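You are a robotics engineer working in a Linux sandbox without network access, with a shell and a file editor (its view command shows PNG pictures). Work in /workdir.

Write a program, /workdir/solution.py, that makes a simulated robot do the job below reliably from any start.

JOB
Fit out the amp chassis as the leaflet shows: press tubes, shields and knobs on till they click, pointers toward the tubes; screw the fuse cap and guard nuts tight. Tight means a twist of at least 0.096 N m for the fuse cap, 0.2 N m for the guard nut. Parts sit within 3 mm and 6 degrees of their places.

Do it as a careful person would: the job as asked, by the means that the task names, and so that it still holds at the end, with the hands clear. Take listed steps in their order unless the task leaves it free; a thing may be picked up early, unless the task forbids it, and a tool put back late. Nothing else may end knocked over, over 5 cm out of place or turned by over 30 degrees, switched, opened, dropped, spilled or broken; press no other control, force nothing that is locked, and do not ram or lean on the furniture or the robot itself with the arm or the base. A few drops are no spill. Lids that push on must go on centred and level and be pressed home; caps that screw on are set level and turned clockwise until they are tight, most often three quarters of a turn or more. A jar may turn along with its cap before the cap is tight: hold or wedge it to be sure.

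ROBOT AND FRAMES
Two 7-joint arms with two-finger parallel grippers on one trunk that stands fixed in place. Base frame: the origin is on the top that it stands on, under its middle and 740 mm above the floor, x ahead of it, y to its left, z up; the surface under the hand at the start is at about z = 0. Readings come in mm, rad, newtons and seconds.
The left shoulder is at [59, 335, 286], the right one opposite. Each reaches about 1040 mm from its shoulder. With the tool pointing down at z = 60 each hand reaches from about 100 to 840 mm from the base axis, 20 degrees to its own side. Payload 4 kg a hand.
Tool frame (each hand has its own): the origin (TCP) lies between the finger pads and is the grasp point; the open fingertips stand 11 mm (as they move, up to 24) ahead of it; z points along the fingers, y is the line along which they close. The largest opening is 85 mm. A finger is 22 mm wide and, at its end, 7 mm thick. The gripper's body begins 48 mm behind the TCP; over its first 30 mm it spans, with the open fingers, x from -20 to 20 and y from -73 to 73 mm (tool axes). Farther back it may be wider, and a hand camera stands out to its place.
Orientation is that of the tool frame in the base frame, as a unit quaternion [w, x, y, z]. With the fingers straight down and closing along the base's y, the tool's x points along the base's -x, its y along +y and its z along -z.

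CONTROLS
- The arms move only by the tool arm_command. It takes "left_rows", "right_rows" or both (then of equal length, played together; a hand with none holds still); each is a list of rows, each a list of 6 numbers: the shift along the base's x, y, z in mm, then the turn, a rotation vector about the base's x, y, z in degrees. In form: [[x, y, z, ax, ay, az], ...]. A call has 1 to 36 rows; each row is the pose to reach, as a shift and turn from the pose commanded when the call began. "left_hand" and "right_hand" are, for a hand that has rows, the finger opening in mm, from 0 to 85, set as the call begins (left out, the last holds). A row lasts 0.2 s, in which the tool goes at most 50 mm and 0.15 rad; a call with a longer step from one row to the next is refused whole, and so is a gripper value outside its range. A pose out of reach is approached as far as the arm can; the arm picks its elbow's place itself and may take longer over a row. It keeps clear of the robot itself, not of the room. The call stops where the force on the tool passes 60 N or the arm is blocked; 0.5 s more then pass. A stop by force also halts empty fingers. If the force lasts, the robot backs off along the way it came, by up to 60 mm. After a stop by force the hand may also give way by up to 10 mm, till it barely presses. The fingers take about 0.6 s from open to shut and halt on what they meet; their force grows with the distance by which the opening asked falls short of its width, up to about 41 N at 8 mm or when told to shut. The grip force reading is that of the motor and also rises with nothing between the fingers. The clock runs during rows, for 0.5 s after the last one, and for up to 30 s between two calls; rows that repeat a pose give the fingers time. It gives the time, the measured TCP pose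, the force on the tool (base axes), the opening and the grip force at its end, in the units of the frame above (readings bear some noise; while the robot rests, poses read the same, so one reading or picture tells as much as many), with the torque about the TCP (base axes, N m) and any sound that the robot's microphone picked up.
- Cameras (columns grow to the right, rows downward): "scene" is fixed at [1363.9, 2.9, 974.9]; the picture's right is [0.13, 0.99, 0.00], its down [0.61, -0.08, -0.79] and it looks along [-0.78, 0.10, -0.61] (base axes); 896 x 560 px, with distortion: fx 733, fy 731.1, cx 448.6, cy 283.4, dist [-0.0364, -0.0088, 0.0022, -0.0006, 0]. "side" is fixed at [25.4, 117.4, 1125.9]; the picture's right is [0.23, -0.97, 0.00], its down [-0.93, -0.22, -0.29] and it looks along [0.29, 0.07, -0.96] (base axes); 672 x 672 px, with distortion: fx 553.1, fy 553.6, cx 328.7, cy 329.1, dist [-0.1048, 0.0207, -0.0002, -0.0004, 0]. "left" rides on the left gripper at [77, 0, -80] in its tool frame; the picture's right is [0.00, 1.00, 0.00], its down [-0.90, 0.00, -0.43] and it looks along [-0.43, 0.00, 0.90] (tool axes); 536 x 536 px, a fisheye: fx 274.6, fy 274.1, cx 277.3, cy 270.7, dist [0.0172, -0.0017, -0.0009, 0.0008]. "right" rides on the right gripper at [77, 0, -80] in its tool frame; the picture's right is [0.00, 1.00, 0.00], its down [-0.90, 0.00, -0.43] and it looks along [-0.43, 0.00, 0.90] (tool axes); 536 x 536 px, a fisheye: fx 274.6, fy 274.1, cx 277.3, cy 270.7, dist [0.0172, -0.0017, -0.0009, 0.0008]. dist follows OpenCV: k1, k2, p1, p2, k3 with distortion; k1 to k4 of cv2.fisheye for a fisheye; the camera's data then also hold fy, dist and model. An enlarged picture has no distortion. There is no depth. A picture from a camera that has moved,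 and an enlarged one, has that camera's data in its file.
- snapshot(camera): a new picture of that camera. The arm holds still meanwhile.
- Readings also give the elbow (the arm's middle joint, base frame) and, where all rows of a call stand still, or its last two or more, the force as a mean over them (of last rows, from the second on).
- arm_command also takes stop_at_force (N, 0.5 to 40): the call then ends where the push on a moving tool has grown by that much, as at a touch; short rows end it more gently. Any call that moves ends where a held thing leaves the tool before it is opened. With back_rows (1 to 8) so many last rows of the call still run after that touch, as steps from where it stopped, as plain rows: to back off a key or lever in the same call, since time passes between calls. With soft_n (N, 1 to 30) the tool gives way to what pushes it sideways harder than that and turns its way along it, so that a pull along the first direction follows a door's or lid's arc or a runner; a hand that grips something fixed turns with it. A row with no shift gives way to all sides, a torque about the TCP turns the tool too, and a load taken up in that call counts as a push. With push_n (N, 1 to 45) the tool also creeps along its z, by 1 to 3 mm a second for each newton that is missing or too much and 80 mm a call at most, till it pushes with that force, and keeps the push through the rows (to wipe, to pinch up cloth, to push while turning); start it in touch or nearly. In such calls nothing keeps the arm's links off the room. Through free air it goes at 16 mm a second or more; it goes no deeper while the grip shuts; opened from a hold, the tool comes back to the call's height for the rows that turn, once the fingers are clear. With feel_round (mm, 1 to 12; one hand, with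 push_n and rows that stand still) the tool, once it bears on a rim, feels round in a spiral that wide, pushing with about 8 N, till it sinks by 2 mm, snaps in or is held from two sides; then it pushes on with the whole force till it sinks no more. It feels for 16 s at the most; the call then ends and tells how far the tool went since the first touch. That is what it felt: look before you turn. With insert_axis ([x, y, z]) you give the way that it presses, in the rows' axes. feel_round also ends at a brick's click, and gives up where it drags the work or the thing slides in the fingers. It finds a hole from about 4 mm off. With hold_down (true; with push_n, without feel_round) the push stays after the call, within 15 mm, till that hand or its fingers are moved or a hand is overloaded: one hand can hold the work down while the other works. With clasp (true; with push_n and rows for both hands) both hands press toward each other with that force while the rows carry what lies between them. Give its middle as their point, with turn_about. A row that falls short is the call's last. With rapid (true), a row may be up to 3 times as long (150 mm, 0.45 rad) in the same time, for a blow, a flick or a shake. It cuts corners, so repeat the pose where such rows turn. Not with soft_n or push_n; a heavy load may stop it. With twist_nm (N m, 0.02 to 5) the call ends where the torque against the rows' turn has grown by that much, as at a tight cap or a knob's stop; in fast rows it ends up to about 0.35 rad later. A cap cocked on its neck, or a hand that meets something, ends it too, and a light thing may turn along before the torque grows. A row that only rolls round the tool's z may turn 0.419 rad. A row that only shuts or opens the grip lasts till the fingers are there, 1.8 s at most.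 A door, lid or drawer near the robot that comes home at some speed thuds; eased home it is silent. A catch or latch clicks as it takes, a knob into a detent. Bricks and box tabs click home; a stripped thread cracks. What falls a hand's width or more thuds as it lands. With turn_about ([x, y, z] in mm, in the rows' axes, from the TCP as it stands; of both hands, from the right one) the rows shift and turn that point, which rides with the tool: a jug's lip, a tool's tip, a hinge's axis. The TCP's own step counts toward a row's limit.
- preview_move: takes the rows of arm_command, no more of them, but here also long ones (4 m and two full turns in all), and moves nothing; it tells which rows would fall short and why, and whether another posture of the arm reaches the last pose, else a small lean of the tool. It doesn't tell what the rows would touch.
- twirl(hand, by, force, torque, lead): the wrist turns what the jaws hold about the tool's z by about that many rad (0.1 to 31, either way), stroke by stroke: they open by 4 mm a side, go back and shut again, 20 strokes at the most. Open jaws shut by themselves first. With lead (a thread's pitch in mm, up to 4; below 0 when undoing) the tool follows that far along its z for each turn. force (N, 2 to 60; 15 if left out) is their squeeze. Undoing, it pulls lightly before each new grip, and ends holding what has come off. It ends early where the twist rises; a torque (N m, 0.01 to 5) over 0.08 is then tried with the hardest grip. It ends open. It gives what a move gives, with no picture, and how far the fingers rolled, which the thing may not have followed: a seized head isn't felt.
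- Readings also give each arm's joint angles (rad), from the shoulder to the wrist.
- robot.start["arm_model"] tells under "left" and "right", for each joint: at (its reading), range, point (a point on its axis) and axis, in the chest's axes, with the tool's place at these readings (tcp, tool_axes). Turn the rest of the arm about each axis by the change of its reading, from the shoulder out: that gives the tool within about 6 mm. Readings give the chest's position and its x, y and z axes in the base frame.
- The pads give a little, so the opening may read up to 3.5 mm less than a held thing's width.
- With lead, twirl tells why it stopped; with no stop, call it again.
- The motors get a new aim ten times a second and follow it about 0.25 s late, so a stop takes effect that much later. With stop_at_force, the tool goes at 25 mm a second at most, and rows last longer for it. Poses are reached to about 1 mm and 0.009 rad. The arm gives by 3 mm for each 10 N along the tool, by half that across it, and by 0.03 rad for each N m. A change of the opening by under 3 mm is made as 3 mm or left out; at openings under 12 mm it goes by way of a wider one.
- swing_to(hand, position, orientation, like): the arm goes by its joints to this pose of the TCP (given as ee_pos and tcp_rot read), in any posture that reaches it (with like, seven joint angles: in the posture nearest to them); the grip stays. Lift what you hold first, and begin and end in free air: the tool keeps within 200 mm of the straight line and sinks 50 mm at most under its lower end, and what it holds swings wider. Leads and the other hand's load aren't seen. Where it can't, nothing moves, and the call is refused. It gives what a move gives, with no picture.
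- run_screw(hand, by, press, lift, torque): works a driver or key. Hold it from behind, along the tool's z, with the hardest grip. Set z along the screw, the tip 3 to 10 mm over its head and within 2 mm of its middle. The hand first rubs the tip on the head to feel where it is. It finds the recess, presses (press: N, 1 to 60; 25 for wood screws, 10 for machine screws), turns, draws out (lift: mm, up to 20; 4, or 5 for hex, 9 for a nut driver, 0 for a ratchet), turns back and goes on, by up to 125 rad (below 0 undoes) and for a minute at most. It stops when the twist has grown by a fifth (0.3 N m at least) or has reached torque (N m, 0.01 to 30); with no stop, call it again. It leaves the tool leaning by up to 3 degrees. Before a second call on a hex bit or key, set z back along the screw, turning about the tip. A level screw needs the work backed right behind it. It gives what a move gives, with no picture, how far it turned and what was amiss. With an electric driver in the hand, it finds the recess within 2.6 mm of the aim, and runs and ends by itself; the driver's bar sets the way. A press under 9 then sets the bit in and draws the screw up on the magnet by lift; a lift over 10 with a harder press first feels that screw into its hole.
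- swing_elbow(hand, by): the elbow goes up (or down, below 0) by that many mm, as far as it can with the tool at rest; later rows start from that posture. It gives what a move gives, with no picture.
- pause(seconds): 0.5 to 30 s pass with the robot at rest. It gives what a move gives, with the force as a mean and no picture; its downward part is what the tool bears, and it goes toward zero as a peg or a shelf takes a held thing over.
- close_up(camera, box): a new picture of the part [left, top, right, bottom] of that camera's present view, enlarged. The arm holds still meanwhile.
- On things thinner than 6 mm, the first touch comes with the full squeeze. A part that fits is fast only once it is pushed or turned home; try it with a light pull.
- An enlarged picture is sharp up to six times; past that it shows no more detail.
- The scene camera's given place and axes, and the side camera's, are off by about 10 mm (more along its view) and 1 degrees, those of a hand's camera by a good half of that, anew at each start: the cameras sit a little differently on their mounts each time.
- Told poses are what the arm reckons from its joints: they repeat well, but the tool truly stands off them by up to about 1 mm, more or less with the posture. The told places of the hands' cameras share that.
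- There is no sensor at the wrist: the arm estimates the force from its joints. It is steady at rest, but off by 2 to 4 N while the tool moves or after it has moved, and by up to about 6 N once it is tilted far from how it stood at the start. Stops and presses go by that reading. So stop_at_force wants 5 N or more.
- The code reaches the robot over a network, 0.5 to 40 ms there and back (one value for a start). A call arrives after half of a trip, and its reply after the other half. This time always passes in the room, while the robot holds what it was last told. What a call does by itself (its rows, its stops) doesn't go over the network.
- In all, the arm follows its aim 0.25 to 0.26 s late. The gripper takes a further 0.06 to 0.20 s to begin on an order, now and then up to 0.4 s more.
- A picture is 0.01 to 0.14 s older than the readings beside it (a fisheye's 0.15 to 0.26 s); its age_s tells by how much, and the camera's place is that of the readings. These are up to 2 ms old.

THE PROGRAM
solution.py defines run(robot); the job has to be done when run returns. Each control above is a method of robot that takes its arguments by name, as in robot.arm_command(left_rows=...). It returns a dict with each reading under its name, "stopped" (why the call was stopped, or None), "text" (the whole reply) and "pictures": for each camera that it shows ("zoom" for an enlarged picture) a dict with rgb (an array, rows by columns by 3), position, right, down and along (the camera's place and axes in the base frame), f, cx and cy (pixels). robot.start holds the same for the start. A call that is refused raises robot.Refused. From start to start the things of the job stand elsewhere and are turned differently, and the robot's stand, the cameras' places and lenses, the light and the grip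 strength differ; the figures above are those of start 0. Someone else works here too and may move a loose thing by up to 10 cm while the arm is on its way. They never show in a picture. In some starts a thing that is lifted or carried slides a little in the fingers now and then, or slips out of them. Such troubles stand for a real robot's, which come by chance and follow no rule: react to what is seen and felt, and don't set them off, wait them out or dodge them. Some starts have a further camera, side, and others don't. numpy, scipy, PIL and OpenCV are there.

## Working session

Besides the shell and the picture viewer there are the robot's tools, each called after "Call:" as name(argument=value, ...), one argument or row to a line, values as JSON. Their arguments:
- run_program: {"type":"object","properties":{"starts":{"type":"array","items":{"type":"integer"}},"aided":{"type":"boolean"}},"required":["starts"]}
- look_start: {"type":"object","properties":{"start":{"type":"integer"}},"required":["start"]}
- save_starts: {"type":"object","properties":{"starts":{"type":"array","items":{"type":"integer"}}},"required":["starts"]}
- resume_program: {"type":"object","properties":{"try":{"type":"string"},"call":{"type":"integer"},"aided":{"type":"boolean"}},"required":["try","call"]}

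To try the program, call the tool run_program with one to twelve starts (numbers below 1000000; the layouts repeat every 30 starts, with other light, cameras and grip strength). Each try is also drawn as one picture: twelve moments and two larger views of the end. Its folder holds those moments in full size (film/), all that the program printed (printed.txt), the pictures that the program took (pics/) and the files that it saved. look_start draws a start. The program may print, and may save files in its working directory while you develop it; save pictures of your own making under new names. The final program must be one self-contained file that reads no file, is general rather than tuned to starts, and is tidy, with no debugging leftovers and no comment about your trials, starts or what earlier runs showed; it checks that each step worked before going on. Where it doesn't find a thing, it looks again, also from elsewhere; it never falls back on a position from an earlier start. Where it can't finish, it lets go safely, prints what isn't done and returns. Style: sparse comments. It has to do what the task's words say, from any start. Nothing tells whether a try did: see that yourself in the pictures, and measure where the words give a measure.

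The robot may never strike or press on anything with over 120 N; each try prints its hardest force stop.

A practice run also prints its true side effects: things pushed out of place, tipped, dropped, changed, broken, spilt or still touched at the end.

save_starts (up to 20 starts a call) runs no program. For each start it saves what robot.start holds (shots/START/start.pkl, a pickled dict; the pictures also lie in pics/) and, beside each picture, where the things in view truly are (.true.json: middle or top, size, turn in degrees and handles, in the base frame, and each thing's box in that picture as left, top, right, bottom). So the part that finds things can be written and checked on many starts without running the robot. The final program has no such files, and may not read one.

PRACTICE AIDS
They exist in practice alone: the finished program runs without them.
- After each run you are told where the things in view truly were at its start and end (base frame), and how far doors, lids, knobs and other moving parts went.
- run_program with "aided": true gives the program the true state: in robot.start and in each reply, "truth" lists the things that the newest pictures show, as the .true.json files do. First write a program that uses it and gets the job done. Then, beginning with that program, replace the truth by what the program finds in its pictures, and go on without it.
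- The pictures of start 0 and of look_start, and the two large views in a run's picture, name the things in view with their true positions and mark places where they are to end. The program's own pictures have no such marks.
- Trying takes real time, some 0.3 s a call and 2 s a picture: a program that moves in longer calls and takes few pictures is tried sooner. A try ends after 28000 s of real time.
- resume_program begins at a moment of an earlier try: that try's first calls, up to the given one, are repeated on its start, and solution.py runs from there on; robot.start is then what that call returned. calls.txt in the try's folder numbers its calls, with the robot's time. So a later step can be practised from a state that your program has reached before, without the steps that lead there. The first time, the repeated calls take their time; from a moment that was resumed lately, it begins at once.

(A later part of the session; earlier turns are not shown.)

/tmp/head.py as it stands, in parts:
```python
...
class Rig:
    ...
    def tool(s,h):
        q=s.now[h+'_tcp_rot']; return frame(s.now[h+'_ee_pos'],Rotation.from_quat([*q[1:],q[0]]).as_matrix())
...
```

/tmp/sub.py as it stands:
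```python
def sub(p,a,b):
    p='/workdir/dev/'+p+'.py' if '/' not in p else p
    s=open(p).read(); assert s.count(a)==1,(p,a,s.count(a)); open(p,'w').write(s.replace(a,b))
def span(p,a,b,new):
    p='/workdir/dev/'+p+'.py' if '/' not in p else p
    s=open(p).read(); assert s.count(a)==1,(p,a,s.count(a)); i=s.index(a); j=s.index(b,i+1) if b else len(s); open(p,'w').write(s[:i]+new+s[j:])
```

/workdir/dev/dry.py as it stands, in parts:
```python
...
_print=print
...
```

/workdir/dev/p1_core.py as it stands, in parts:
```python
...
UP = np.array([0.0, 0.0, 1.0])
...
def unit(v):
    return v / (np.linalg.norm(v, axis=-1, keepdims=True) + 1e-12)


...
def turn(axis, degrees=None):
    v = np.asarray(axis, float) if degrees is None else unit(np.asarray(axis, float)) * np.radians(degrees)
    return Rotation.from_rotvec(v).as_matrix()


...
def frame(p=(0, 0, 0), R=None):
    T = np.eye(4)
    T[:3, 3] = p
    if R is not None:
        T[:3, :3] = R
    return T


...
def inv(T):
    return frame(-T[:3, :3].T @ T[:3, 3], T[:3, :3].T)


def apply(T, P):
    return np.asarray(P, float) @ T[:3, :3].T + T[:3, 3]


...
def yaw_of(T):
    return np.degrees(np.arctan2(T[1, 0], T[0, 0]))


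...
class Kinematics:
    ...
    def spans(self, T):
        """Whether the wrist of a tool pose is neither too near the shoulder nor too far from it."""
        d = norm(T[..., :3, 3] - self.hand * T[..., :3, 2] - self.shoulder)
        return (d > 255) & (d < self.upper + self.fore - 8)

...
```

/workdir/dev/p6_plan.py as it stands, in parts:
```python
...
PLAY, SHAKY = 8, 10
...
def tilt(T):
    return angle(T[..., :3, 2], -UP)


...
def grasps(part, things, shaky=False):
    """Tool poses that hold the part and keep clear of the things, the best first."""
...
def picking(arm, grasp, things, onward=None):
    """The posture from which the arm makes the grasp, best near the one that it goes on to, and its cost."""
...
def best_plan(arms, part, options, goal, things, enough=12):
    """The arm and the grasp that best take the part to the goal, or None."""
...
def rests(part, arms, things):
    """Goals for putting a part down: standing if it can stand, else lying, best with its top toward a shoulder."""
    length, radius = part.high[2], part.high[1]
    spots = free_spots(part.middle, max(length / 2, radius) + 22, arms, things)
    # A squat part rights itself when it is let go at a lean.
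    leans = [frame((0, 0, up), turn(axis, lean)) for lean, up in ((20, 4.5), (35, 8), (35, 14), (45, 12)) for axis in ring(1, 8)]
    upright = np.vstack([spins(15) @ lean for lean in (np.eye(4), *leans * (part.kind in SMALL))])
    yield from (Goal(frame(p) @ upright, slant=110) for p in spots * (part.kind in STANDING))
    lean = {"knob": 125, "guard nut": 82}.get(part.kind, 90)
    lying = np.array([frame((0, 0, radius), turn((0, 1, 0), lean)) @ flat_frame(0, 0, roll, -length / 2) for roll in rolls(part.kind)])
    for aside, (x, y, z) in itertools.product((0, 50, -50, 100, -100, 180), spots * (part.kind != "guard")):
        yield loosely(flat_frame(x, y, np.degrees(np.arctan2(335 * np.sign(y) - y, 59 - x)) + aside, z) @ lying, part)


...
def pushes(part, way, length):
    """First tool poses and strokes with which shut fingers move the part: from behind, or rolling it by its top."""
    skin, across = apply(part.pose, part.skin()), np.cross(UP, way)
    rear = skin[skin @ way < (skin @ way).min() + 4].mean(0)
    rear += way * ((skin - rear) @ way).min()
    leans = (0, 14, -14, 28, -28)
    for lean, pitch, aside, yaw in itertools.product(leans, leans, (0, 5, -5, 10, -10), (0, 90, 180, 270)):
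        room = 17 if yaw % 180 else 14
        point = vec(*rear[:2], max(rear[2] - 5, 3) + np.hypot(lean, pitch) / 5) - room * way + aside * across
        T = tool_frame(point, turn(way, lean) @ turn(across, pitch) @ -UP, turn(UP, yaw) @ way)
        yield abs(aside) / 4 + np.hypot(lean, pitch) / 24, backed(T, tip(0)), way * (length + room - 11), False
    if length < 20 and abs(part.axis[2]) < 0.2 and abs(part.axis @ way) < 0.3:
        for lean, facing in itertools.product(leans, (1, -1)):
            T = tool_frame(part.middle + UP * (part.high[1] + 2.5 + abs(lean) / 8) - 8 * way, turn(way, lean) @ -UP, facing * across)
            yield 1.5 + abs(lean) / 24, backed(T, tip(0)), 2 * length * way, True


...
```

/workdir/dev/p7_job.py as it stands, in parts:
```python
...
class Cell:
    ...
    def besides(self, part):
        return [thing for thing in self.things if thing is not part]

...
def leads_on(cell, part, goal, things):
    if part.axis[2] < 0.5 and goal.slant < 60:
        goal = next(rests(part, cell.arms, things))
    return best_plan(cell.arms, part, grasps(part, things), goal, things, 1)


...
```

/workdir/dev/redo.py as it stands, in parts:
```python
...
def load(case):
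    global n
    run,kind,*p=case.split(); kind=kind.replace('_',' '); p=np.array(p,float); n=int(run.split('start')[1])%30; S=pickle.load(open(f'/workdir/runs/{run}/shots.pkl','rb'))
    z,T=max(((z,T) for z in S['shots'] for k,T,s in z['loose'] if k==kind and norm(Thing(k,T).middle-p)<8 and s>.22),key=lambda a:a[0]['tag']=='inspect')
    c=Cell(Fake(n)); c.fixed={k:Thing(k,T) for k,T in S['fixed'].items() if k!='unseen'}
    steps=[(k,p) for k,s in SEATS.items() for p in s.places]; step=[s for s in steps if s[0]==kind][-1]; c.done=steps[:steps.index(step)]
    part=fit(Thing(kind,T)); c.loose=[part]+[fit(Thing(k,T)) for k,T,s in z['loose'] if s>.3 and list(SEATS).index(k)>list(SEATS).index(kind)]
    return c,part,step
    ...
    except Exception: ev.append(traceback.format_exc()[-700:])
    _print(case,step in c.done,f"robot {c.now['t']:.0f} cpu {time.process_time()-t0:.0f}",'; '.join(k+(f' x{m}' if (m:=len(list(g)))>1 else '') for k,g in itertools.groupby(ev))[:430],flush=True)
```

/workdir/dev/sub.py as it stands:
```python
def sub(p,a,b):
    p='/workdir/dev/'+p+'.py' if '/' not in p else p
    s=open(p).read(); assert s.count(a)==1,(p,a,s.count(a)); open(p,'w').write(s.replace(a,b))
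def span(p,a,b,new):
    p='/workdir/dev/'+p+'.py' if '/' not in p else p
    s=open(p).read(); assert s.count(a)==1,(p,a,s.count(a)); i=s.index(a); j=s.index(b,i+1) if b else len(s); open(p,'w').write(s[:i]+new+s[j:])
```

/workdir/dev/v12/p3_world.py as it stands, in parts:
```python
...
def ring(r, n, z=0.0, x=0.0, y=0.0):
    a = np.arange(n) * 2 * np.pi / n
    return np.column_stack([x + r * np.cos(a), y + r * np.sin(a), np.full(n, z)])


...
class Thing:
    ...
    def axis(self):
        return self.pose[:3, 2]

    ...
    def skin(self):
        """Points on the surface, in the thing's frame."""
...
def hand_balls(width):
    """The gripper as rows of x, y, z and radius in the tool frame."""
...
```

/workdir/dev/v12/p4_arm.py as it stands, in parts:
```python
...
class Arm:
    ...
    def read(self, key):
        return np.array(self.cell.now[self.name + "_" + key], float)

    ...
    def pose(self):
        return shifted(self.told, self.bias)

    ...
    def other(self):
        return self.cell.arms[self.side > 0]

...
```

```bash
cd /workdir/dev; cat > /tmp/a1.py <<'E'
import sys; sys.argv=sys.argv[:1]
exec(open('/workdir/dev/redo.py').read())
np.set_printoptions(precision=1)
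for case in ['024_start87 knob 491 171 9','024_start87 knob 590 290 9','024_start87 knob 513 187 9','024_start400 knob 143 -24 10','024_start400 knob 151 85 9','024_start402 knob 464 -156 17','024_start402 knob 569 -160 9','024_start402 knob 264 -159 17']:
    c,part,step=load(case); th=c.besides(part); O=c.grasps(part); t0=time.process_time()
    good=[g for g in O if g.hold.slant<=110]
    _print(case,'axis',part.axis,'n',len(O),'<=110:',len(good),collections.Counter(int(g.hold.slant) for g in good).most_common(8))
    _print('  reach',[(a.name,collections.Counter(int(g.hold.slant) for g in good[:150] if a.kin.spans(g.tool) and picking(a,g,th+a.other.aside)[0] is not None).most_common(6)) for a in c.arms])
    for k,rest in enumerate(itertools.islice(rests(part,c.arms,th),6)):
        p=best_plan(c.arms,part,O,rest,th,6)
        _print('   ',k,rest.poses[0][:3,3],rest.slant,p and (p.arm.name,round(p.cost,1),p.grasp.hold.slant),len(rest.ways),f'{time.process_time()-t0:.0f}')
E
python3 /tmp/a1.py
```

```text
024_start87 knob 491 171 9 axis [-0.8  0.2 -0.6] n 48 <=110: 18 [(109, 12), (101, 6)]
  reach [('left', [(109, 12), (101, 6)]), ('right', [(109, 12), (101, 6)])]
    0 [490.  225.9   0. ] 110 None 12 0
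    1 [590.  245.9   0. ] 110 None 12 0
    2 [490.  325.9   0. ] 110 None 12 0
    3 [150.    5.9   0. ] 110 None 12 0
    4 [150.  -94.1   0. ] 110 None 12 1
    5 [130.  105.9   0. ] 110 None 12 1
024_start87 knob 590 290 9 axis [-0.8  0.1 -0.6] n 150 <=110: 51 [(109, 24), (101, 18), (93, 6), (69, 3)]
  reach [('left', [(109, 24), (101, 18), (93, 6)]), ('right', [(69, 2), (93, 2)])]
    0 [590.  285.9   0. ] 110 ('left', np.float64(10.7), np.float64(101.03499080202042)) 19 1
    1 [490.  285.9   0. ] 110 ('left', np.float64(10.7), np.float64(101.03499080202042)) 19 1
    2 [490.  185.9   0. ] 110 ('left', np.float64(10.8), np.float64(101.03499080202042)) 19 1
    3 [150.    5.9   0. ] 110 ('right', np.float64(11.6), np.float64(69.03499080211867)) 19 1
    4 [150.  -94.1   0. ] 110 ('right', np.float64(11.7), np.float64(69.03499080211867)) 19 1
    5 [130.  105.9   0. ] 110 ('right', np.float64(11.6), np.float64(69.03499080211867)) 19 1
024_start87 knob 513 187 9 axis [-0.3  0.8 -0.6] n 128 <=110: 51 [(108, 24), (100, 18), (92, 6), (68, 3)]
  reach [('left', [(108, 24), (100, 18), (92, 6), (68, 3)]), ('right', [(108, 2)])]
    0 [490.  225.9   0. ] 110 ('left', np.float64(11.0), np.float64(100.84668384734914)) 19 1
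    1 [590.  245.9   0. ] 110 ('left', np.float64(10.9), np.float64(100.84668384734914)) 19 1
    2 [510.  325.9   0. ] 110 ('left', np.float64(10.9), np.float64(100.84668384734914)) 19 1
    3 [150.    5.9   0. ] 110 ('left', np.float64(11.9), np.float64(68.84668384744744)) 19 1
    4 [150.  -94.1   0. ] 110 ('left', np.float64(12.2), np.float64(68.84668384744744)) 19 1
    5 [130.  105.9   0. ] 110 ('left', np.float64(11.7), np.float64(68.84668384744744)) 19 1
024_start400 knob 143 -24 10 axis [ 0.5 -0.6 -0.6] n 114 <=110: 22 [(105, 16), (97, 6)]
  reach [('left', [(105, 16), (97, 6)]), ('right', [(105, 8), (97, 4)])]
    0 [ 130.  -101.3    0. ] 110 None 8 0
    1 [130.  118.7   0. ] 110 None 8 0
    2 [150.   -1.3   0. ] 110 None 8 0
    3 [490.  -41.3   0. ] 110 None 8 1
    4 [490.   58.7   0. ] 110 None 8 1
    5 [ 470.  -141.3    0. ] 110 None 8 1
024_start400 knob 151 85 9 axis [-0.8  0.2 -0.6] n 120 <=110: 36 [(109, 24), (101, 12)]
  reach [('left', []), ('right', [(109, 24), (101, 8)])]
    0 [130.  118.7   0. ] 110 None 6 0
    1 [170.  218.7   0. ] 110 None 6 0
    2 [150.   18.7   0. ] 110 None 6 0
    3 [490.   38.7   0. ] 110 None 6 0
    4 [490.  -61.3   0. ] 110 None 6 0
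    5 [150.  -81.3   0. ] 110 None 6 0
024_start402 knob 464 -156 17 axis [-0.6 -0.5 -0.6] n 120 <=110: 36 [(108, 24), (100, 12)]
  reach [('left', [(108, 24), (100, 12)]), ('right', [(108, 24), (100, 12)])]
    0 [ 470.  -183.9    8. ] 110 None 12 1
    1 [ 570.  -163.9    0. ] 110 None 12 1
    2 [ 370.  -223.9    8. ] 110 None 12 1
    3 [150.  -23.9   0. ] 110 None 12 1
    4 [ 290.  -163.9    8. ] 110 None 12 1
    5 [490.  -63.9   0. ] 110 None 12 1
024_start402 knob 569 -160 9 axis [-0.8 -0.3 -0.6] n 108 <=110: 36 [(108, 24), (100, 12)]
  reach [('left', [(108, 24), (100, 12)]), ('right', [(108, 24), (100, 12)])]
    0 [ 570.  -163.9    0. ] 110 None 12 1
    1 [ 470.  -183.9    8. ] 110 None 12 1
    2 [ 370.  -223.9    8. ] 110 None 12 1
    3 [150.  -23.9   0. ] 110 None 12 1
    4 [ 290.  -163.9    8. ] 110 None 12 1
    5 [490.  -63.9   0. ] 110 None 12 1
024_start402 knob 264 -159 17 axis [-0.6 -0.6 -0.6] n 102 <=110: 36 [(108, 24), (100, 12)]
  reach [('left', [(108, 24), (100, 12)]), ('right', [])]
    0 [ 270.  -183.9    8. ] 110 None 6 0
    1 [ 170.  -183.9    0. ] 110 None 6 0
    2 [ 370.  -223.9    8. ] 110 None 6 0
    3 [150.  -23.9   0. ] 110 None 6 0
    4 [150.   76.1   0. ] 110 None 6 0
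    5 [490.  -63.9   0. ] 110 None 6 0
```

```bash
cd /workdir/dev; cat > /tmp/a2.py <<'E'
import sys; sys.argv=sys.argv[:1]
exec(open('/workdir/dev/redo.py').read())
np.set_printoptions(precision=1)
for case in ['024_start87 knob 491 171 9','024_start87 knob 590 290 9','024_start400 knob 143 -24 10','024_start402 knob 464 -156 17']:
    c,part,step=load(case); th=c.besides(part); O=c.grasps(part); table=[c.fixed['table']]
    _print(case,'up in part',part.pose[2,:3]*100)
    seen=set()
    for g in O:
        if g.hold.slant>118 or g.hold.pose.tobytes() in seen or g.tool[2,0]<0: continue
        seen.add(g.hold.pose.tobytes()); row=[]
        for lean in (35,45,52):
            ax=unit(np.cross(part.pose[2,:3],UP)); P=frame((300,0,0),turn(ax,lean)); T=P@inv(g.hold.pose)
            low=apply(P,part.skin())[:,2].min(); B=hand_balls(round(g.hold.width+PLAY)); hl=(apply(T,B[:,:3])[:,2]-B[:,3]).min()
            row.append(f'lean{lean} tilt{tilt(T):.0f} partlow{low:.1f} handlow{hl:.1f}')
        _print(f'  s{g.hold.slant:.0f} c{g.cost:.1f} camup{g.tool[2,0]:.2f}',*row)
E
python3 /tmp/a2.py
```

```text
024_start87 knob 491 171 9 up in part [-19.  -79.7 -57.4]
  s117 c5.7 camup0.14 lean35 tilt82 partlow-6.4 handlow-82.3 lean45 tilt72 partlow-7.9 handlow-61.2 lean52 tilt65 partlow-8.8 handlow-45.7
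  s109 c6.1 camup0.28 lean35 tilt74 partlow-6.4 handlow-63.9 lean45 tilt64 partlow-7.9 handlow-41.6 lean52 tilt57 partlow-8.8 handlow-25.5
  s117 c6.2 camup0.14 lean35 tilt82 partlow-6.4 handlow-79.3 lean45 tilt72 partlow-7.9 handlow-58.3 lean52 tilt65 partlow-8.8 handlow-42.9
  s109 c6.3 camup0.28 lean35 tilt74 partlow-6.4 handlow-66.9 lean45 tilt64 partlow-7.9 handlow-44.5 lean52 tilt57 partlow-8.8 handlow-28.4
  s117 c6.3 camup0.14 lean35 tilt82 partlow-6.4 handlow-85.3 lean45 tilt72 partlow-7.9 handlow-64.2 lean52 tilt65 partlow-8.8 handlow-48.6
  s101 c6.3 camup0.41 lean35 tilt66 partlow-6.4 handlow-47.7 lean45 tilt56 partlow-7.9 handlow-24.5 lean52 tilt49 partlow-8.8 handlow-10.6
024_start87 knob 590 290 9 up in part [-19.7 -79.5 -57.4]
  s117 c5.1 camup0.14 lean35 tilt82 partlow-6.4 handlow-82.3 lean45 tilt72 partlow-7.9 handlow-61.7 lean52 tilt65 partlow-8.8 handlow-46.5
  s117 c5.1 camup0.14 lean35 tilt82 partlow-6.4 handlow-82.3 lean45 tilt72 partlow-7.9 handlow-61.3 lean52 tilt65 partlow-8.8 handlow-45.9
  s109 c5.2 camup0.28 lean35 tilt74 partlow-6.4 handlow-64.0 lean45 tilt64 partlow-7.9 handlow-42.1 lean52 tilt57 partlow-8.8 handlow-26.3
  s101 c5.4 camup0.41 lean35 tilt66 partlow-6.4 handlow-44.8 lean45 tilt56 partlow-7.9 handlow-22.0 lean52 tilt49 partlow-8.8 handlow-8.4
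  s101 c5.4 camup0.41 lean35 tilt66 partlow-6.4 handlow-47.8 lean45 tilt56 partlow-7.9 handlow-25.0 lean52 tilt49 partlow-8.8 handlow-11.3
  s109 c5.5 camup0.28 lean35 tilt74 partlow-6.4 handlow-67.0 lean45 tilt64 partlow-7.9 handlow-45.0 lean52 tilt57 partlow-8.8 handlow-29.2
  s109 c5.6 camup0.28 lean35 tilt74 partlow-6.4 handlow-64.0 lean45 tilt64 partlow-7.9 handlow-41.7 lean52 tilt57 partlow-8.8 handlow-25.7
  s93 c5.6 camup0.53 lean35 tilt58 partlow-6.4 handlow-28.1 lean45 tilt48 partlow-7.9 handlow-9.6 lean52 tilt41 partlow-8.8 handlow-9.7
  s117 c5.7 camup0.14 lean35 tilt82 partlow-6.4 handlow-85.3 lean45 tilt72 partlow-7.9 handlow-64.7 lean52 tilt65 partlow-8.8 handlow-49.4
  s117 c5.8 camup0.14 lean35 tilt82 partlow-6.4 handlow-79.3 lean45 tilt72 partlow-7.9 handlow-58.4 lean52 tilt65 partlow-8.8 handlow-43.0
  s109 c5.8 camup0.28 lean35 tilt74 partlow-6.4 handlow-67.0 lean45 tilt64 partlow-7.9 handlow-44.6 lean52 tilt57 partlow-8.8 handlow-28.5
  s117 c5.9 camup0.14 lean35 tilt82 partlow-6.4 handlow-79.3 lean45 tilt72 partlow-7.9 handlow-58.8 lean52 tilt65 partlow-8.8 handlow-43.6
  s117 c5.9 camup0.14 lean35 tilt82 partlow-6.4 handlow-85.3 lean45 tilt72 partlow-7.9 handlow-64.3 lean52 tilt65 partlow-8.8 handlow-48.7
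  s101 c5.9 camup0.41 lean35 tilt66 partlow-6.4 handlow-47.8 lean45 tilt56 partlow-7.9 handlow-24.6 lean52 tilt49 partlow-8.8 handlow-10.6
  s69 c6.5 camup0.83 lean35 tilt34 partlow-6.4 handlow-8.8 lean45 tilt24 partlow-7.9 handlow-8.1 lean52 tilt17 partlow-8.8 handlow-7.4
024_start400 knob 143 -24 10 up in part [-25.  -73.4 -63.2]
  s113 c5.9 camup0.28 lean35 tilt78 partlow-6.2 handlow-73.2 lean45 tilt68 partlow-7.7 handlow-51.7 lean52 tilt61 partlow-8.6 handlow-36.1
  s105 c6.0 camup0.41 lean35 tilt70 partlow-6.2 handlow-54.4 lean45 tilt60 partlow-7.7 handlow-31.9 lean52 tilt53 partlow-8.6 handlow-15.9
  s97 c6.4 camup0.53 lean35 tilt62 partlow-6.2 handlow-38.0 lean45 tilt52 partlow-7.7 handlow-14.9 lean52 tilt45 partlow-8.6 handlow-10.2
  s105 c6.4 camup0.41 lean35 tilt70 partlow-6.2 handlow-57.4 lean45 tilt60 partlow-7.7 handlow-34.9 lean52 tilt53 partlow-8.6 handlow-18.8
  s113 c6.5 camup0.28 lean35 tilt78 partlow-6.2 handlow-76.2 lean45 tilt68 partlow-7.7 handlow-54.7 lean52 tilt61 partlow-8.6 handlow-39.0
024_start402 knob 464 -156 17 up in part [-20.2 -79.4 -57.4]
  s117 c5.6 camup0.14 lean35 tilt82 partlow-6.4 handlow-82.3 lean45 tilt72 partlow-7.9 handlow-61.3 lean52 tilt65 partlow-8.8 handlow-45.8
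  s109 c6.0 camup0.28 lean35 tilt74 partlow-6.4 handlow-63.9 lean45 tilt64 partlow-7.9 handlow-41.6 lean52 tilt57 partlow-8.8 handlow-25.6
  s117 c6.4 camup0.14 lean35 tilt82 partlow-6.4 handlow-79.3 lean45 tilt72 partlow-7.9 handlow-58.3 lean52 tilt65 partlow-8.8 handlow-42.9
  s109 c6.4 camup0.28 lean35 tilt74 partlow-6.4 handlow-66.9 lean45 tilt64 partlow-7.9 handlow-44.6 lean52 tilt57 partlow-8.8 handlow-28.5
  s117 c6.4 camup0.14 lean35 tilt82 partlow-6.4 handlow-85.3 lean45 tilt72 partlow-7.9 handlow-64.2 lean52 tilt65 partlow-8.8 handlow-48.7
  s101 c6.4 camup0.41 lean35 tilt66 partlow-6.4 handlow-47.7 lean45 tilt56 partlow-7.9 handlow-24.5 lean52 tilt49 partlow-8.8 handlow-10.7
```

```bash
cd /workdir/dev; sed -i 's/g.tool\[2,0\]<0/g.tool[2,0]>0/; s/slant>118/slant>110/' /tmp/a2.py; python3 /tmp/a2.py | cut -c1-200
```

```text
024_start87 knob 491 171 9 up in part [-19.  -79.7 -57.4]
  s109 c6.1 camup-0.28 lean35 tilt74 partlow-6.4 handlow-18.2 lean45 tilt64 partlow-7.9 handlow-8.7 lean52 tilt57 partlow-8.8 handlow-9.2
  s109 c6.3 camup-0.28 lean35 tilt74 partlow-6.4 handlow-21.2 lean45 tilt64 partlow-7.9 handlow-11.6 lean52 tilt57 partlow-8.8 handlow-12.0
  s101 c6.3 camup-0.41 lean35 tilt66 partlow-6.4 handlow-10.1 lean45 tilt56 partlow-7.9 handlow-10.5 lean52 tilt49 partlow-8.8 handlow-10.6
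024_start87 knob 590 290 9 up in part [-19.7 -79.5 -57.4]
  s109 c5.2 camup-0.28 lean35 tilt74 partlow-6.4 handlow-18.2 lean45 tilt64 partlow-7.9 handlow-9.1 lean52 tilt57 partlow-8.8 handlow-9.9
  s101 c5.4 camup-0.41 lean35 tilt66 partlow-6.4 handlow-7.1 lean45 tilt56 partlow-7.9 handlow-7.9 lean52 tilt49 partlow-8.8 handlow-8.4
  s101 c5.4 camup-0.41 lean35 tilt66 partlow-6.4 handlow-10.1 lean45 tilt56 partlow-7.9 handlow-10.9 lean52 tilt49 partlow-8.8 handlow-11.3
  s109 c5.5 camup-0.28 lean35 tilt74 partlow-6.4 handlow-21.2 lean45 tilt64 partlow-7.9 handlow-12.0 lean52 tilt57 partlow-8.8 handlow-12.7
  s109 c5.6 camup-0.28 lean35 tilt74 partlow-6.4 handlow-18.2 lean45 tilt64 partlow-7.9 handlow-8.7 lean52 tilt57 partlow-8.8 handlow-9.2
  s93 c5.6 camup-0.53 lean35 tilt58 partlow-6.4 handlow-9.2 lean45 tilt48 partlow-7.9 handlow-9.6 lean52 tilt41 partlow-8.8 handlow-9.7
  s109 c5.8 camup-0.28 lean35 tilt74 partlow-6.4 handlow-21.2 lean45 tilt64 partlow-7.9 handlow-11.6 lean52 tilt57 partlow-8.8 handlow-12.1
  s101 c5.9 camup-0.41 lean35 tilt66 partlow-6.4 handlow-10.1 lean45 tilt56 partlow-7.9 handlow-10.5 lean52 tilt49 partlow-8.8 handlow-10.6
024_start400 knob 143 -24 10 up in part [-25.  -73.4 -63.2]
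  s105 c8.0 camup-0.41 lean35 tilt70 partlow-6.2 handlow-9.2 lean45 tilt60 partlow-7.7 handlow-8.1 lean52 tilt53 partlow-8.6 handlow-8.6
  s105 c8.4 camup-0.41 lean35 tilt70 partlow-6.2 handlow-12.2 lean45 tilt60 partlow-7.7 handlow-11.1 lean52 tilt53 partlow-8.6 handlow-11.6
024_start402 knob 464 -156 17 up in part [-20.2 -79.4 -57.4]
  s109 c6.0 camup-0.28 lean35 tilt74 partlow-6.4 handlow-18.2 lean45 tilt64 partlow-7.9 handlow-8.7 lean52 tilt57 partlow-8.8 handlow-9.2
  s109 c6.4 camup-0.28 lean35 tilt74 partlow-6.4 handlow-21.2 lean45 tilt64 partlow-7.9 handlow-11.7 lean52 tilt57 partlow-8.8 handlow-12.1
  s101 c6.4 camup-0.41 lean35 tilt66 partlow-6.4 handlow-10.1 lean45 tilt56 partlow-7.9 handlow-10.5 lean52 tilt49 partlow-8.8 handlow-10.7
```

```bash
cd /workdir/dev; sed -n 1,75p p1_core.py; cat tumble.py
```

```text
import base64
import collections
import contextlib
import functools
import io
import itertools
import lzma
import re

import cv2
import numpy as np
from scipy.spatial.transform import Rotation
from scipy.special import expit

cv2.setNumThreads(1)
UP = np.array([0.0, 0.0, 1.0])
DOWN = np.diag([-1.0, 1.0, -1.0])
HANDS = ("left", "right")


class Trouble(Exception):
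    """A step did not work."""


# ---------------------------------------------------------------- frames

def vec(*a):
    return np.array(a, float)


def unit(v):
    return v / (np.linalg.norm(v, axis=-1, keepdims=True) + 1e-12)


def norm(v):
    return np.linalg.norm(v, axis=-1)


def turn(axis, degrees=None):
    v = np.asarray(axis, float) if degrees is None else unit(np.asarray(axis, float)) * np.radians(degrees)
    return Rotation.from_rotvec(v).as_matrix()


def rotvec(R):
    return Rotation.from_matrix(R).as_rotvec()


def frame(p=(0, 0, 0), R=None):
    T = np.eye(4)
    T[:3, 3] = p
    if R is not None:
        T[:3, :3] = R
    return T


def flat_frame(x, y, yaw, z=0.0):
    return frame((x, y, z), turn(UP, yaw))


def spins(step):
    return np.array([flat_frame(0, 0, yaw) for yaw in range(0, 360, step)])


def inv(T):
    return frame(-T[:3, :3].T @ T[:3, 3], T[:3, :3].T)


def apply(T, P):
    return np.asarray(P, float) @ T[:3, :3].T + T[:3, 3]


def shifted(T, d):
    return frame(T[:3, 3] + d, T[:3, :3])


# dry run of tumbled small parts: tumble.py kind layouts...
import sys; kind=sys.argv[1]; lay=list(map(int,sys.argv[2:])); sys.argv=sys.argv[:1]
exec(open('/workdir/dev/dry.py').read())
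UPS={'knob':[(-.553,.833,0),(.54,.84,0),(-.2,.795,-.574),(.988,0,.156),(0,0,-1)],'guard nut':[(1,0,0),(0,0,-1)],'fuse cap':[(1,0,0),(0,0,-1)],'fuse':[(1,0,0)],'shield':[(0,0,-1)],'preamp tube':[(1,0,0)]}[kind]
steps=[(k,p) for k,s in SEATS.items() for p in s.places]; step=[s for s in steps if s[0]==kind][-1]
for n in lay:
  for up in UPS:
    L=SC[RUNS[n]]; r=Fake(n); c=Cell(r); c.survey(); rng=np.random.default_rng(n+int(up[0]*100)+1000); c.done=steps[:steps.index(step)]; c.loose=[p for p in c.loose if list(SEATS).index(p.kind)>list(SEATS).index(kind)]; ev.clear(); t0=time.process_time()
    for _ in range(200):
        deck=rng.random()<.4; p=apply(c.chassis.pose,np.r_[rng.uniform(-100,100),rng.uniform(-200,200),DECK] if deck else np.r_[rng.uniform(-200,200),rng.uniform(-450,250),8*rng.integers(2)])
        t=fit(Thing(kind,frame(p,turn(UP,rng.uniform(0,360))@axis_frame(UP,unit(vec(*up)))[:3,:3].T))); t.pose=lifted(t.pose,p[2]-apply(t.pose,t.skin())[:,2].min()); P=apply(t.pose,t.skin())
        if clearance(P[None],0,c.things)[0]>-.5 and clearance(P[None]-UP,0,c.things)[0]<0 and t.middle[0]>130: break
    c.loose.append(t); where=apply(inv(c.chassis.pose),t.middle)
    try: carry_out(c,step)
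    except KeyError: pass
    except Exception: ev.append(traceback.format_exc()[-700:])
    _print(n,up,where,step in c.done,f"robot {r.now['t']:.0f} cpu {time.process_time()-t0:.0f}",'; '.join(k+(f' x{m}' if (m:=len(list(g)))>1 else '') for k,g in itertools.groupby(ev))[:330],flush=True)
```

```bash
cd /workdir/dev; mkdir -p v13; cp p[1-7]_*.py v13/; cat > /tmp/ed.py <<'E'
exec(open('/workdir/dev/sub.py').read())
sub('p6_plan','''    leans = [frame((0, 0, up), turn(axis, lean)) for lean, up in ((20, 4.5), (35, 8), (35, 14), (45, 12)) for axis in ring(1, 8)]
''','''    axes = ring(1, 8) if part.axis[2] > 0.9 else ring(1, 8) @ turn(UP, -yaw_of(inv(part.pose)[:, ::-1][:, 1:]))
    leans = [frame((0, 0, up), turn(axis, lean)) for lean, up in ((20, 4.5), (35, 8), (35, 14), (45, 12), (45, 16)) for axis in axes]
''')
sub('p6_plan','''    axes = ring(1, 8) if part.axis[2] > 0.9 else ring(1, 8) @ turn(UP, -yaw_of(inv(part.pose)[:, ::-1][:, 1:]))
''','''    axes = [*ring(1, 8), np.cross(part.pose[2, :3], UP)]
''')
sub('p6_plan','''    rear = skin[skin @ way < (skin @ way).min() + 4].mean(0)
''','''    rear = skin[skin @ way < (skin @ way).min() + (4 if abs(part.axis[2]) < 0.9 else 40)].mean(0)
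''')
sub('p7_job','''        goal = next(rests(part, cell.arms, things))
''','''        goal = next(rest for rest in rests(part, cell.arms, things) if part.axis[2] > -0.9 or rest.poses[0, 2, 2] < 0.5)
''')
E
python3 /tmp/ed.py; python3 /tmp/a1.py | grep -vE "reach|^    [2-5]"; (python3 tumble.py knob 3 7 12 18 > /tmp/t1.txt &  python3 tumble.py "guard nut" 3 7 12 18 27 5 > /tmp/t2.txt; wait); cut -c1-260 /tmp/t1.txt /tmp/t2.txt
```

```text
024_start87 knob 491 171 9 axis [-0.8  0.2 -0.6] n 48 <=110: 18 [(109, 12), (101, 6)]
    0 [490.  225.9   0. ] 110 ('left', np.float64(12.1), np.float64(101.00000001226545)) 12 1
    1 [590.  245.9   0. ] 110 ('right', np.float64(11.5), np.float64(101.00000001226545)) 10 1
024_start87 knob 590 290 9 axis [-0.8  0.1 -0.6] n 150 <=110: 51 [(109, 24), (101, 18), (93, 6), (69, 3)]
    0 [590.  285.9   0. ] 110 ('left', np.float64(10.1), np.float64(101.03499080202042)) 11 1
    1 [490.  285.9   0. ] 110 ('left', np.float64(10.4), np.float64(101.03499080202042)) 11 1
024_start87 knob 513 187 9 axis [-0.3  0.8 -0.6] n 128 <=110: 51 [(108, 24), (100, 18), (92, 6), (68, 3)]
    0 [490.  225.9   0. ] 110 ('left', np.float64(10.6), np.float64(100.84668384734914)) 11 1
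    1 [590.  245.9   0. ] 110 ('left', np.float64(10.4), np.float64(100.84668384734914)) 11 1
024_start400 knob 143 -24 10 axis [ 0.5 -0.6 -0.6] n 114 <=110: 22 [(105, 16), (97, 6)]
    0 [ 130.  -101.3    0. ] 110 None 8 1
    1 [130.  118.7   0. ] 110 ('left', np.float64(14.2), np.float64(105.16406264958725)) 8 1
024_start400 knob 151 85 9 axis [-0.8  0.2 -0.6] n 120 <=110: 36 [(109, 24), (101, 12)]
    0 [130.  118.7   0. ] 110 None 6 0
    1 [170.  218.7   0. ] 110 ('right', np.float64(12.7), np.float64(101.0000000005493)) 6 1
024_start402 knob 464 -156 17 axis [-0.6 -0.5 -0.6] n 120 <=110: 36 [(108, 24), (100, 12)]
    0 [ 470.  -183.9    8. ] 110 ('left', np.float64(11.9), np.float64(100.99999993690669)) 10 1
    1 [ 570.  -163.9    0. ] 110 ('left', np.float64(11.9), np.float64(100.99999993690669)) 10 1
024_start402 knob 569 -160 9 axis [-0.8 -0.3 -0.6] n 108 <=110: 36 [(108, 24), (100, 12)]
    0 [ 570.  -163.9    0. ] 110 ('left', np.float64(11.8), np.float64(100.57173734249488)) 10 1
    1 [ 470.  -183.9    8. ] 110 ('right', np.float64(11.7), np.float64(100.57173734249488)) 12 1
024_start402 knob 264 -159 17 axis [-0.6 -0.6 -0.6] n 102 <=110: 36 [(108, 24), (100, 12)]
    0 [ 270.  -183.9    8. ] 110 ('left', np.float64(12.7), np.float64(100.99999998441712)) 6 1
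    1 [ 170.  -183.9    0. ] 110 ('left', np.float64(13.0), np.float64(108.99999998439193)) 6 1
3 (-0.553, 0.833, 0) [  23. -350.   21.] True robot 247 cpu 7 PUT knob t90>125 s90 w21; PUT knob t125>0 s101 w33
3 (0.54, 0.84, 0) [-66. 153.  66.] True robot 187 cpu 6 PUT knob t90>125 s90 w21; PUT knob t125>0 s101 w33
3 (-0.2, 0.795, -0.574) [ -45. -115.   67.] True robot 216 cpu 6 PUSH knob 33; PUT knob t125>0 s101 w33
3 (0.988, 0, 0.156) [ -31. -378.   21.] True robot 130 cpu 3 PUT knob t81>0 s81 w23
3 (0, 0, -1) [-49.  -2.  64.] True robot 224 cpu 10 PUT knob t180>125 s180 w23; PUT knob t125>0 s93 w33
7 (-0.553, 0.833, 0) [-143.  -86.   13.] True robot 244 cpu 6 PUT knob t90>125 s90 w21; PUT knob t125>0 s101 w33
7 (0.54, 0.84, 0) [  24. -232.   12.] True robot 227 cpu 4 PUT knob t90>125 s122 w30; PUT knob t125>0 s101 w33
7 (-0.2, 0.795, -0.574) [  49. -422.   21.] True robot 223 cpu 4 PUT knob t125>125 s133 w33; PUT knob t125>0 s101 w33
7 (0.988, 0, 0.156) [-90. 115.  67.] True robot 149 cpu 3 PUT knob t81>0 s81 w23
7 (0, 0, -1) [ -29. -119.   64.] False robot 44 cpu 14 !! there is no way to take the next part
12 (-0.553, 0.833, 0) [-97. 179.  67.] True robot 147 cpu 6 PUT knob t90>125 s90 w21; PUT knob t125>0 s101 w33
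12 (0.54, 0.84, 0) [-193. -441.   12.] True robot 135 cpu 3 PUT knob t90>0 s34 w30
12 (-0.2, 0.795, -0.574) [-57.  99.  67.] True robot 215 cpu 3 PUT knob t125>0 s101 w33
12 (0.988, 0, 0.156) [-142.   27.   13.] True robot 156 cpu 4 PUT knob t81>0 s49 w23
12 (0, 0, -1) [ 157. -109.   10.] True robot 223 cpu 10 PUT knob t180>125 s164 w23; PUT knob t125>0 s101 w33
18 (-0.553, 0.833, 0) [100. 200.  67.] True robot 106 cpu 3 PUT knob t90>0 s75 w23
18 (0.54, 0.84, 0) [ 130. -211.   12.] True robot 141 cpu 3 PUT knob t90>0 s98 w30
18 (-0.2, 0.795, -0.574) [ -20. -379.   21.] True robot 284 cpu 4 PUT knob t125>125 s117 w33; PUT knob t125>0 s101 w33
18 (0.988, 0, 0.156) [-81.  90.  67.] True robot 152 cpu 4 PUT knob t81>0 s73 w23
18 (0, 0, -1) [ -27. -194.   64.] True robot 232 cpu 9 PUT knob t180>125 s172 w24; PUT knob t125>0 s101 w33
3 (1, 0, 0) [52. 39. 66.] False robot 36 cpu 7 !! there is no way to take the next part
3 (0, 0, -1) [-49.  -2.  60.] True robot 223 cpu 6 PUT guard nut t180>82 s132 w25; PUT guard nut t90>0 s82 w25
7 (1, 0, 0) [ 139. -142.   12.] True robot 94 cpu 3 PUT guard nut t90>0 s90 w25
7 (0, 0, -1) [ 67. -66.  60.] True robot 310 cpu 8 PUT guard nut t180>180 s180 w25; PUT guard nut t180>82 s132 w25; PUT guard nut t90>0 s82 w25
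12 (1, 0, 0) [ 6. 70. 66.] True robot 247 cpu 7 PUT guard nut t90>82 s90 w13; PUT guard nut t90>0 s98 w25
12 (0, 0, -1) [  93. -305.    6.] False robot 123 cpu 13 PUT fuse t0>90 s30 w6; !! there is no way to take the next part
18 (1, 0, 0) [25. 70. 66.] True robot 109 cpu 4 PUT guard nut t90>0 s106 w25
18 (0, 0, -1) [ -27. -194.   60.] True robot 260 cpu 11 PUT guard nut t180>180 s180 w25; PUT guard nut t180>82 s124 w25; PUT guard nut t90>0 s82 w25
27 (1, 0, 0) [-85.  59.  66.] True robot 118 cpu 7 PUT guard nut t90>82 s90 w13; PUT guard nut t90>0 s82 w25
27 (0, 0, -1) [12. 26. 60.] True robot 215 cpu 7 PUT guard nut t180>82 s132 w25; PUT guard nut t90>0 s82 w25
5 (1, 0, 0) [-93. 118.  66.] True robot 123 cpu 5 PUT guard nut t90>0 s90 w25
5 (0, 0, -1) [ 86. -85.  60.] True robot 298 cpu 15 PUT guard nut t180>180 s172 w25; PUT guard nut t180>82 s132 w25; PUT guard nut t90>0 s82 w25
```

```bash
cd /workdir/dev
sed -n 75,189p p1_core.py; cat p2_cam.py; cat build.py
```

```text
def tool_frame(p, z, y):
    z = unit(z)
    y = unit(y - z * (y @ z))
    return frame(p, np.column_stack([np.cross(y, z), y, z]))


def axis_frame(p, z):
    return tool_frame(p, z, np.cross(z, UP) if abs(z[2]) < 0.95 * norm(z) else vec(0, 1, 0))


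def angle(a, b):
    return np.degrees(np.arccos(np.clip(np.sum(unit(a) * unit(b), -1), -1, 1)))


def yaw_of(T):
    return np.degrees(np.arctan2(T[1, 0], T[0, 0]))


def wrap(degrees):
    return (degrees + 180.0) % 360.0 - 180.0


def blend(A, B, s):
    return frame(A[:3, 3] + s * (B[:3, 3] - A[:3, 3]), turn(s * rotvec(B[:3, :3] @ A[:3, :3].T)) @ A[:3, :3])


def spin(axis, a):
    """Rotation matrices about the y (1) or z (2) axis for an array of angles."""
    R = np.zeros(np.shape(a) + (3, 3))
    i, j = (0, 1) if axis == 2 else (2, 0)
    R[..., axis, axis] = 1
    R[..., i, i] = R[..., j, j] = np.cos(a)
    R[..., j, i] = np.sin(a)
    R[..., i, j] = -np.sin(a)
    return R


# ---------------------------------------------------------------- kinematics

class Kinematics:
    """A shoulder-elbow-wrist arm, from the model that the robot tells."""

    def __init__(self, model, chest):
        P = np.array(model["point"] + [model["tcp"]], float) + chest
        A = unit(np.array(model["axis"], float))
        tool = np.array(model["tool_axes"], float).T
        for i in range(7):
            R = turn(-A[i] * model["at"][i])
            P[i + 1:] = (P[i + 1:] - P[i]) @ R.T + P[i]
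            A[i + 1:] = A[i + 1:] @ R.T
            tool = R @ tool
        self.kind = np.abs(A).argmax(1)
        self.sign = np.sign(A[np.arange(7), self.kind])
        self.base, self.links, self.tool = P[0], np.diff(P, axis=0), np.round(tool)
        self.shoulder = vec(P[0, 0], P[0, 1], P[1, 2])
        self.upper, self.fore, self.hand = P[3, 2] - P[1, 2], P[5, 2] - P[3, 2], P[7, 2] - P[5, 2]
        self.low, self.high = np.array(model["range"]).T
        self.high[3] += 0.06

    def forward(self, q):
        """Points on the joints and the TCP, joint axes and the tool's axes; q may be a batch."""
        q = np.asarray(q, float)
        R = np.broadcast_to(np.eye(3), q.shape[:-1] + (3, 3))
        P, A = [np.broadcast_to(self.base, q.shape[:-1] + (3,))], []
        for i in range(7):
            A.append(R[..., self.kind[i]] * self.sign[i])
            R = R @ spin(self.kind[i], self.sign[i] * q[..., i])
            P.append(P[-1] + R @ self.links[i])
        return np.stack(P, -2), np.stack(A, -2), R @ self.tool

    def slack(self, q):
        return np.minimum(q - self.low, self.high - q).min(-1)

    def track(self, q, T, rounds=4):
        """The postures nearest to q that put the tool at T."""
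        q = np.array(q, float)
        for _ in range(rounds):
            P, A, R = self.forward(q)
            J = np.concatenate([np.cross(A, P[..., 7:, :] - P[..., :7, :]) / 300, A], -1)
            e = np.concatenate([(T[:3, 3] - P[..., 7, :]) / 300,
                                np.cross(R.swapaxes(-1, -2), T[:3, :3].T).sum(-2) / 2], -1)
            q += (J @ np.linalg.solve(J.swapaxes(-1, -2) @ J + 1e-4 * np.eye(6), e[..., None]))[..., 0]
        return q, norm(e) < 0.01

    def spans(self, T):
        """Whether the wrist of a tool pose is neither too near the shoulder nor too far from it."""
        d = norm(T[..., :3, 3] - self.hand * T[..., :3, 2] - self.shoulder)
        return (d > 255) & (d < self.upper + self.fore - 8)

    def postures(self, T, swivels=(0, -20, 20, -40, 40, -60, 60, -80, 80)):
        """Postures within the joint limits for a tool pose, and how far their elbows swing out."""
        if not self.spans(T):
            return np.zeros((0, 7)), np.zeros(0)
        reach = T[:3, 3] - self.hand * T[:3, 2] - self.shoulder
        d = norm(reach)
        along = (self.upper ** 2 - self.fore ** 2 + d * d) / (2 * d)
        n = reach / d
        a = unit(UP - n * n[2])
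        s = np.radians(np.array(swivels, float))[:, None]
        elbow = along * n + np.sqrt(self.upper ** 2 - along ** 2) * (a * np.cos(s) + np.cross(n, a) * np.sin(s))
        u, f = unit(elbow), unit(reach - elbow)
        out = []
        for b1, b2 in itertools.product((1, -1), (1, -1)):
            q1, q2 = np.arctan2(b1 * u[:, 1], b1 * u[:, 0]), b1 * np.arccos(u[:, 2])
            R = spin(2, q1) @ spin(1, q2)
            g = np.einsum("nji,nj->ni", R, f)
            q3, q4 = np.arctan2(g[:, 1], g[:, 0]), np.arccos(np.clip(g[:, 2], -1, 1))
            M = (R @ spin(2, q3) @ spin(1, q4)).swapaxes(1, 2) @ T[:3, :3] @ self.tool.T
            q5, q6 = np.arctan2(b2 * M[:, 1, 2], b2 * M[:, 0, 2]), b2 * np.arccos(np.clip(M[:, 2, 2], -1, 1))
            q7 = np.arctan2(b2 * M[:, 2, 1], -b2 * M[:, 2, 0])
            out.append(np.column_stack([q1, q2, q3, q4, q5, q6, q7]) * self.sign)
        q, swing = np.concatenate(out), np.tile(np.abs(s[:, 0]), 4)
        ok = self.slack(q) > 0.1
        return q[ok], swing[ok]


# ---------------------------------------------------------------- cameras

MOUNT = frame((77, 0, -80), np.column_stack([(0, 1, 0), unit(vec(-0.9026, 0, -0.4305)), unit(vec(-0.4305, 0, 0.9026))]))
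AIM = -0.14
# build.py net q [dev|final] [extra patch files]
import sys,pickle,lzma,base64,io,textwrap; sys.path.insert(0,'/workdir/dev')
from nn import *
def quant(w,q):
    step=np.float32(w.std()/q*(.25 if w.size<3000 else 1)); step=max(step,np.float32(abs(w).max()/127)); return np.clip(np.round(w/step),-127,127),step
net,q,mode=sys.argv[1],float(sys.argv[2]),sys.argv[3]; P=pickle.load(open(net,'rb')); b=io.BytesIO()
for i in range(0,len(P),2):
    k,step=quant(P[i],q); b.write(np.r_[step,P[i+1]].astype('<f4').tobytes()); b.write(np.round(base(i,k)).astype('i1').tobytes())
blob=base64.b85encode(lzma.compress(b.getvalue(),filters=[dict(id=lzma.FILTER_LZMA2,preset=9,lc=0,lp=0,pb=0)])).decode()
src='"""Fit out the amp chassis: tubes, guard and nuts, shields, fuse and cap, knobs."""\n\n'+''.join(open(f'/workdir/dev/{p}.py').read() for p in('p1_core','p2_cam','p3_world','p5_sight','p4_arm','p6_plan','p7_job'))
src+='\n\n# The network\'s weights, packed.\nWEIGHTS = """\n'+'\n'.join(blob[i:i+128] for i in range(0,len(blob),128))+'\n"""\n'
if mode!='final':
    for f in ['patch.py']+sys.argv[4:]: src+='\n'+open('/workdir/dev/'+f).read()
open('/workdir/solution.py','w').write(src); print(len(blob),len(src))
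```

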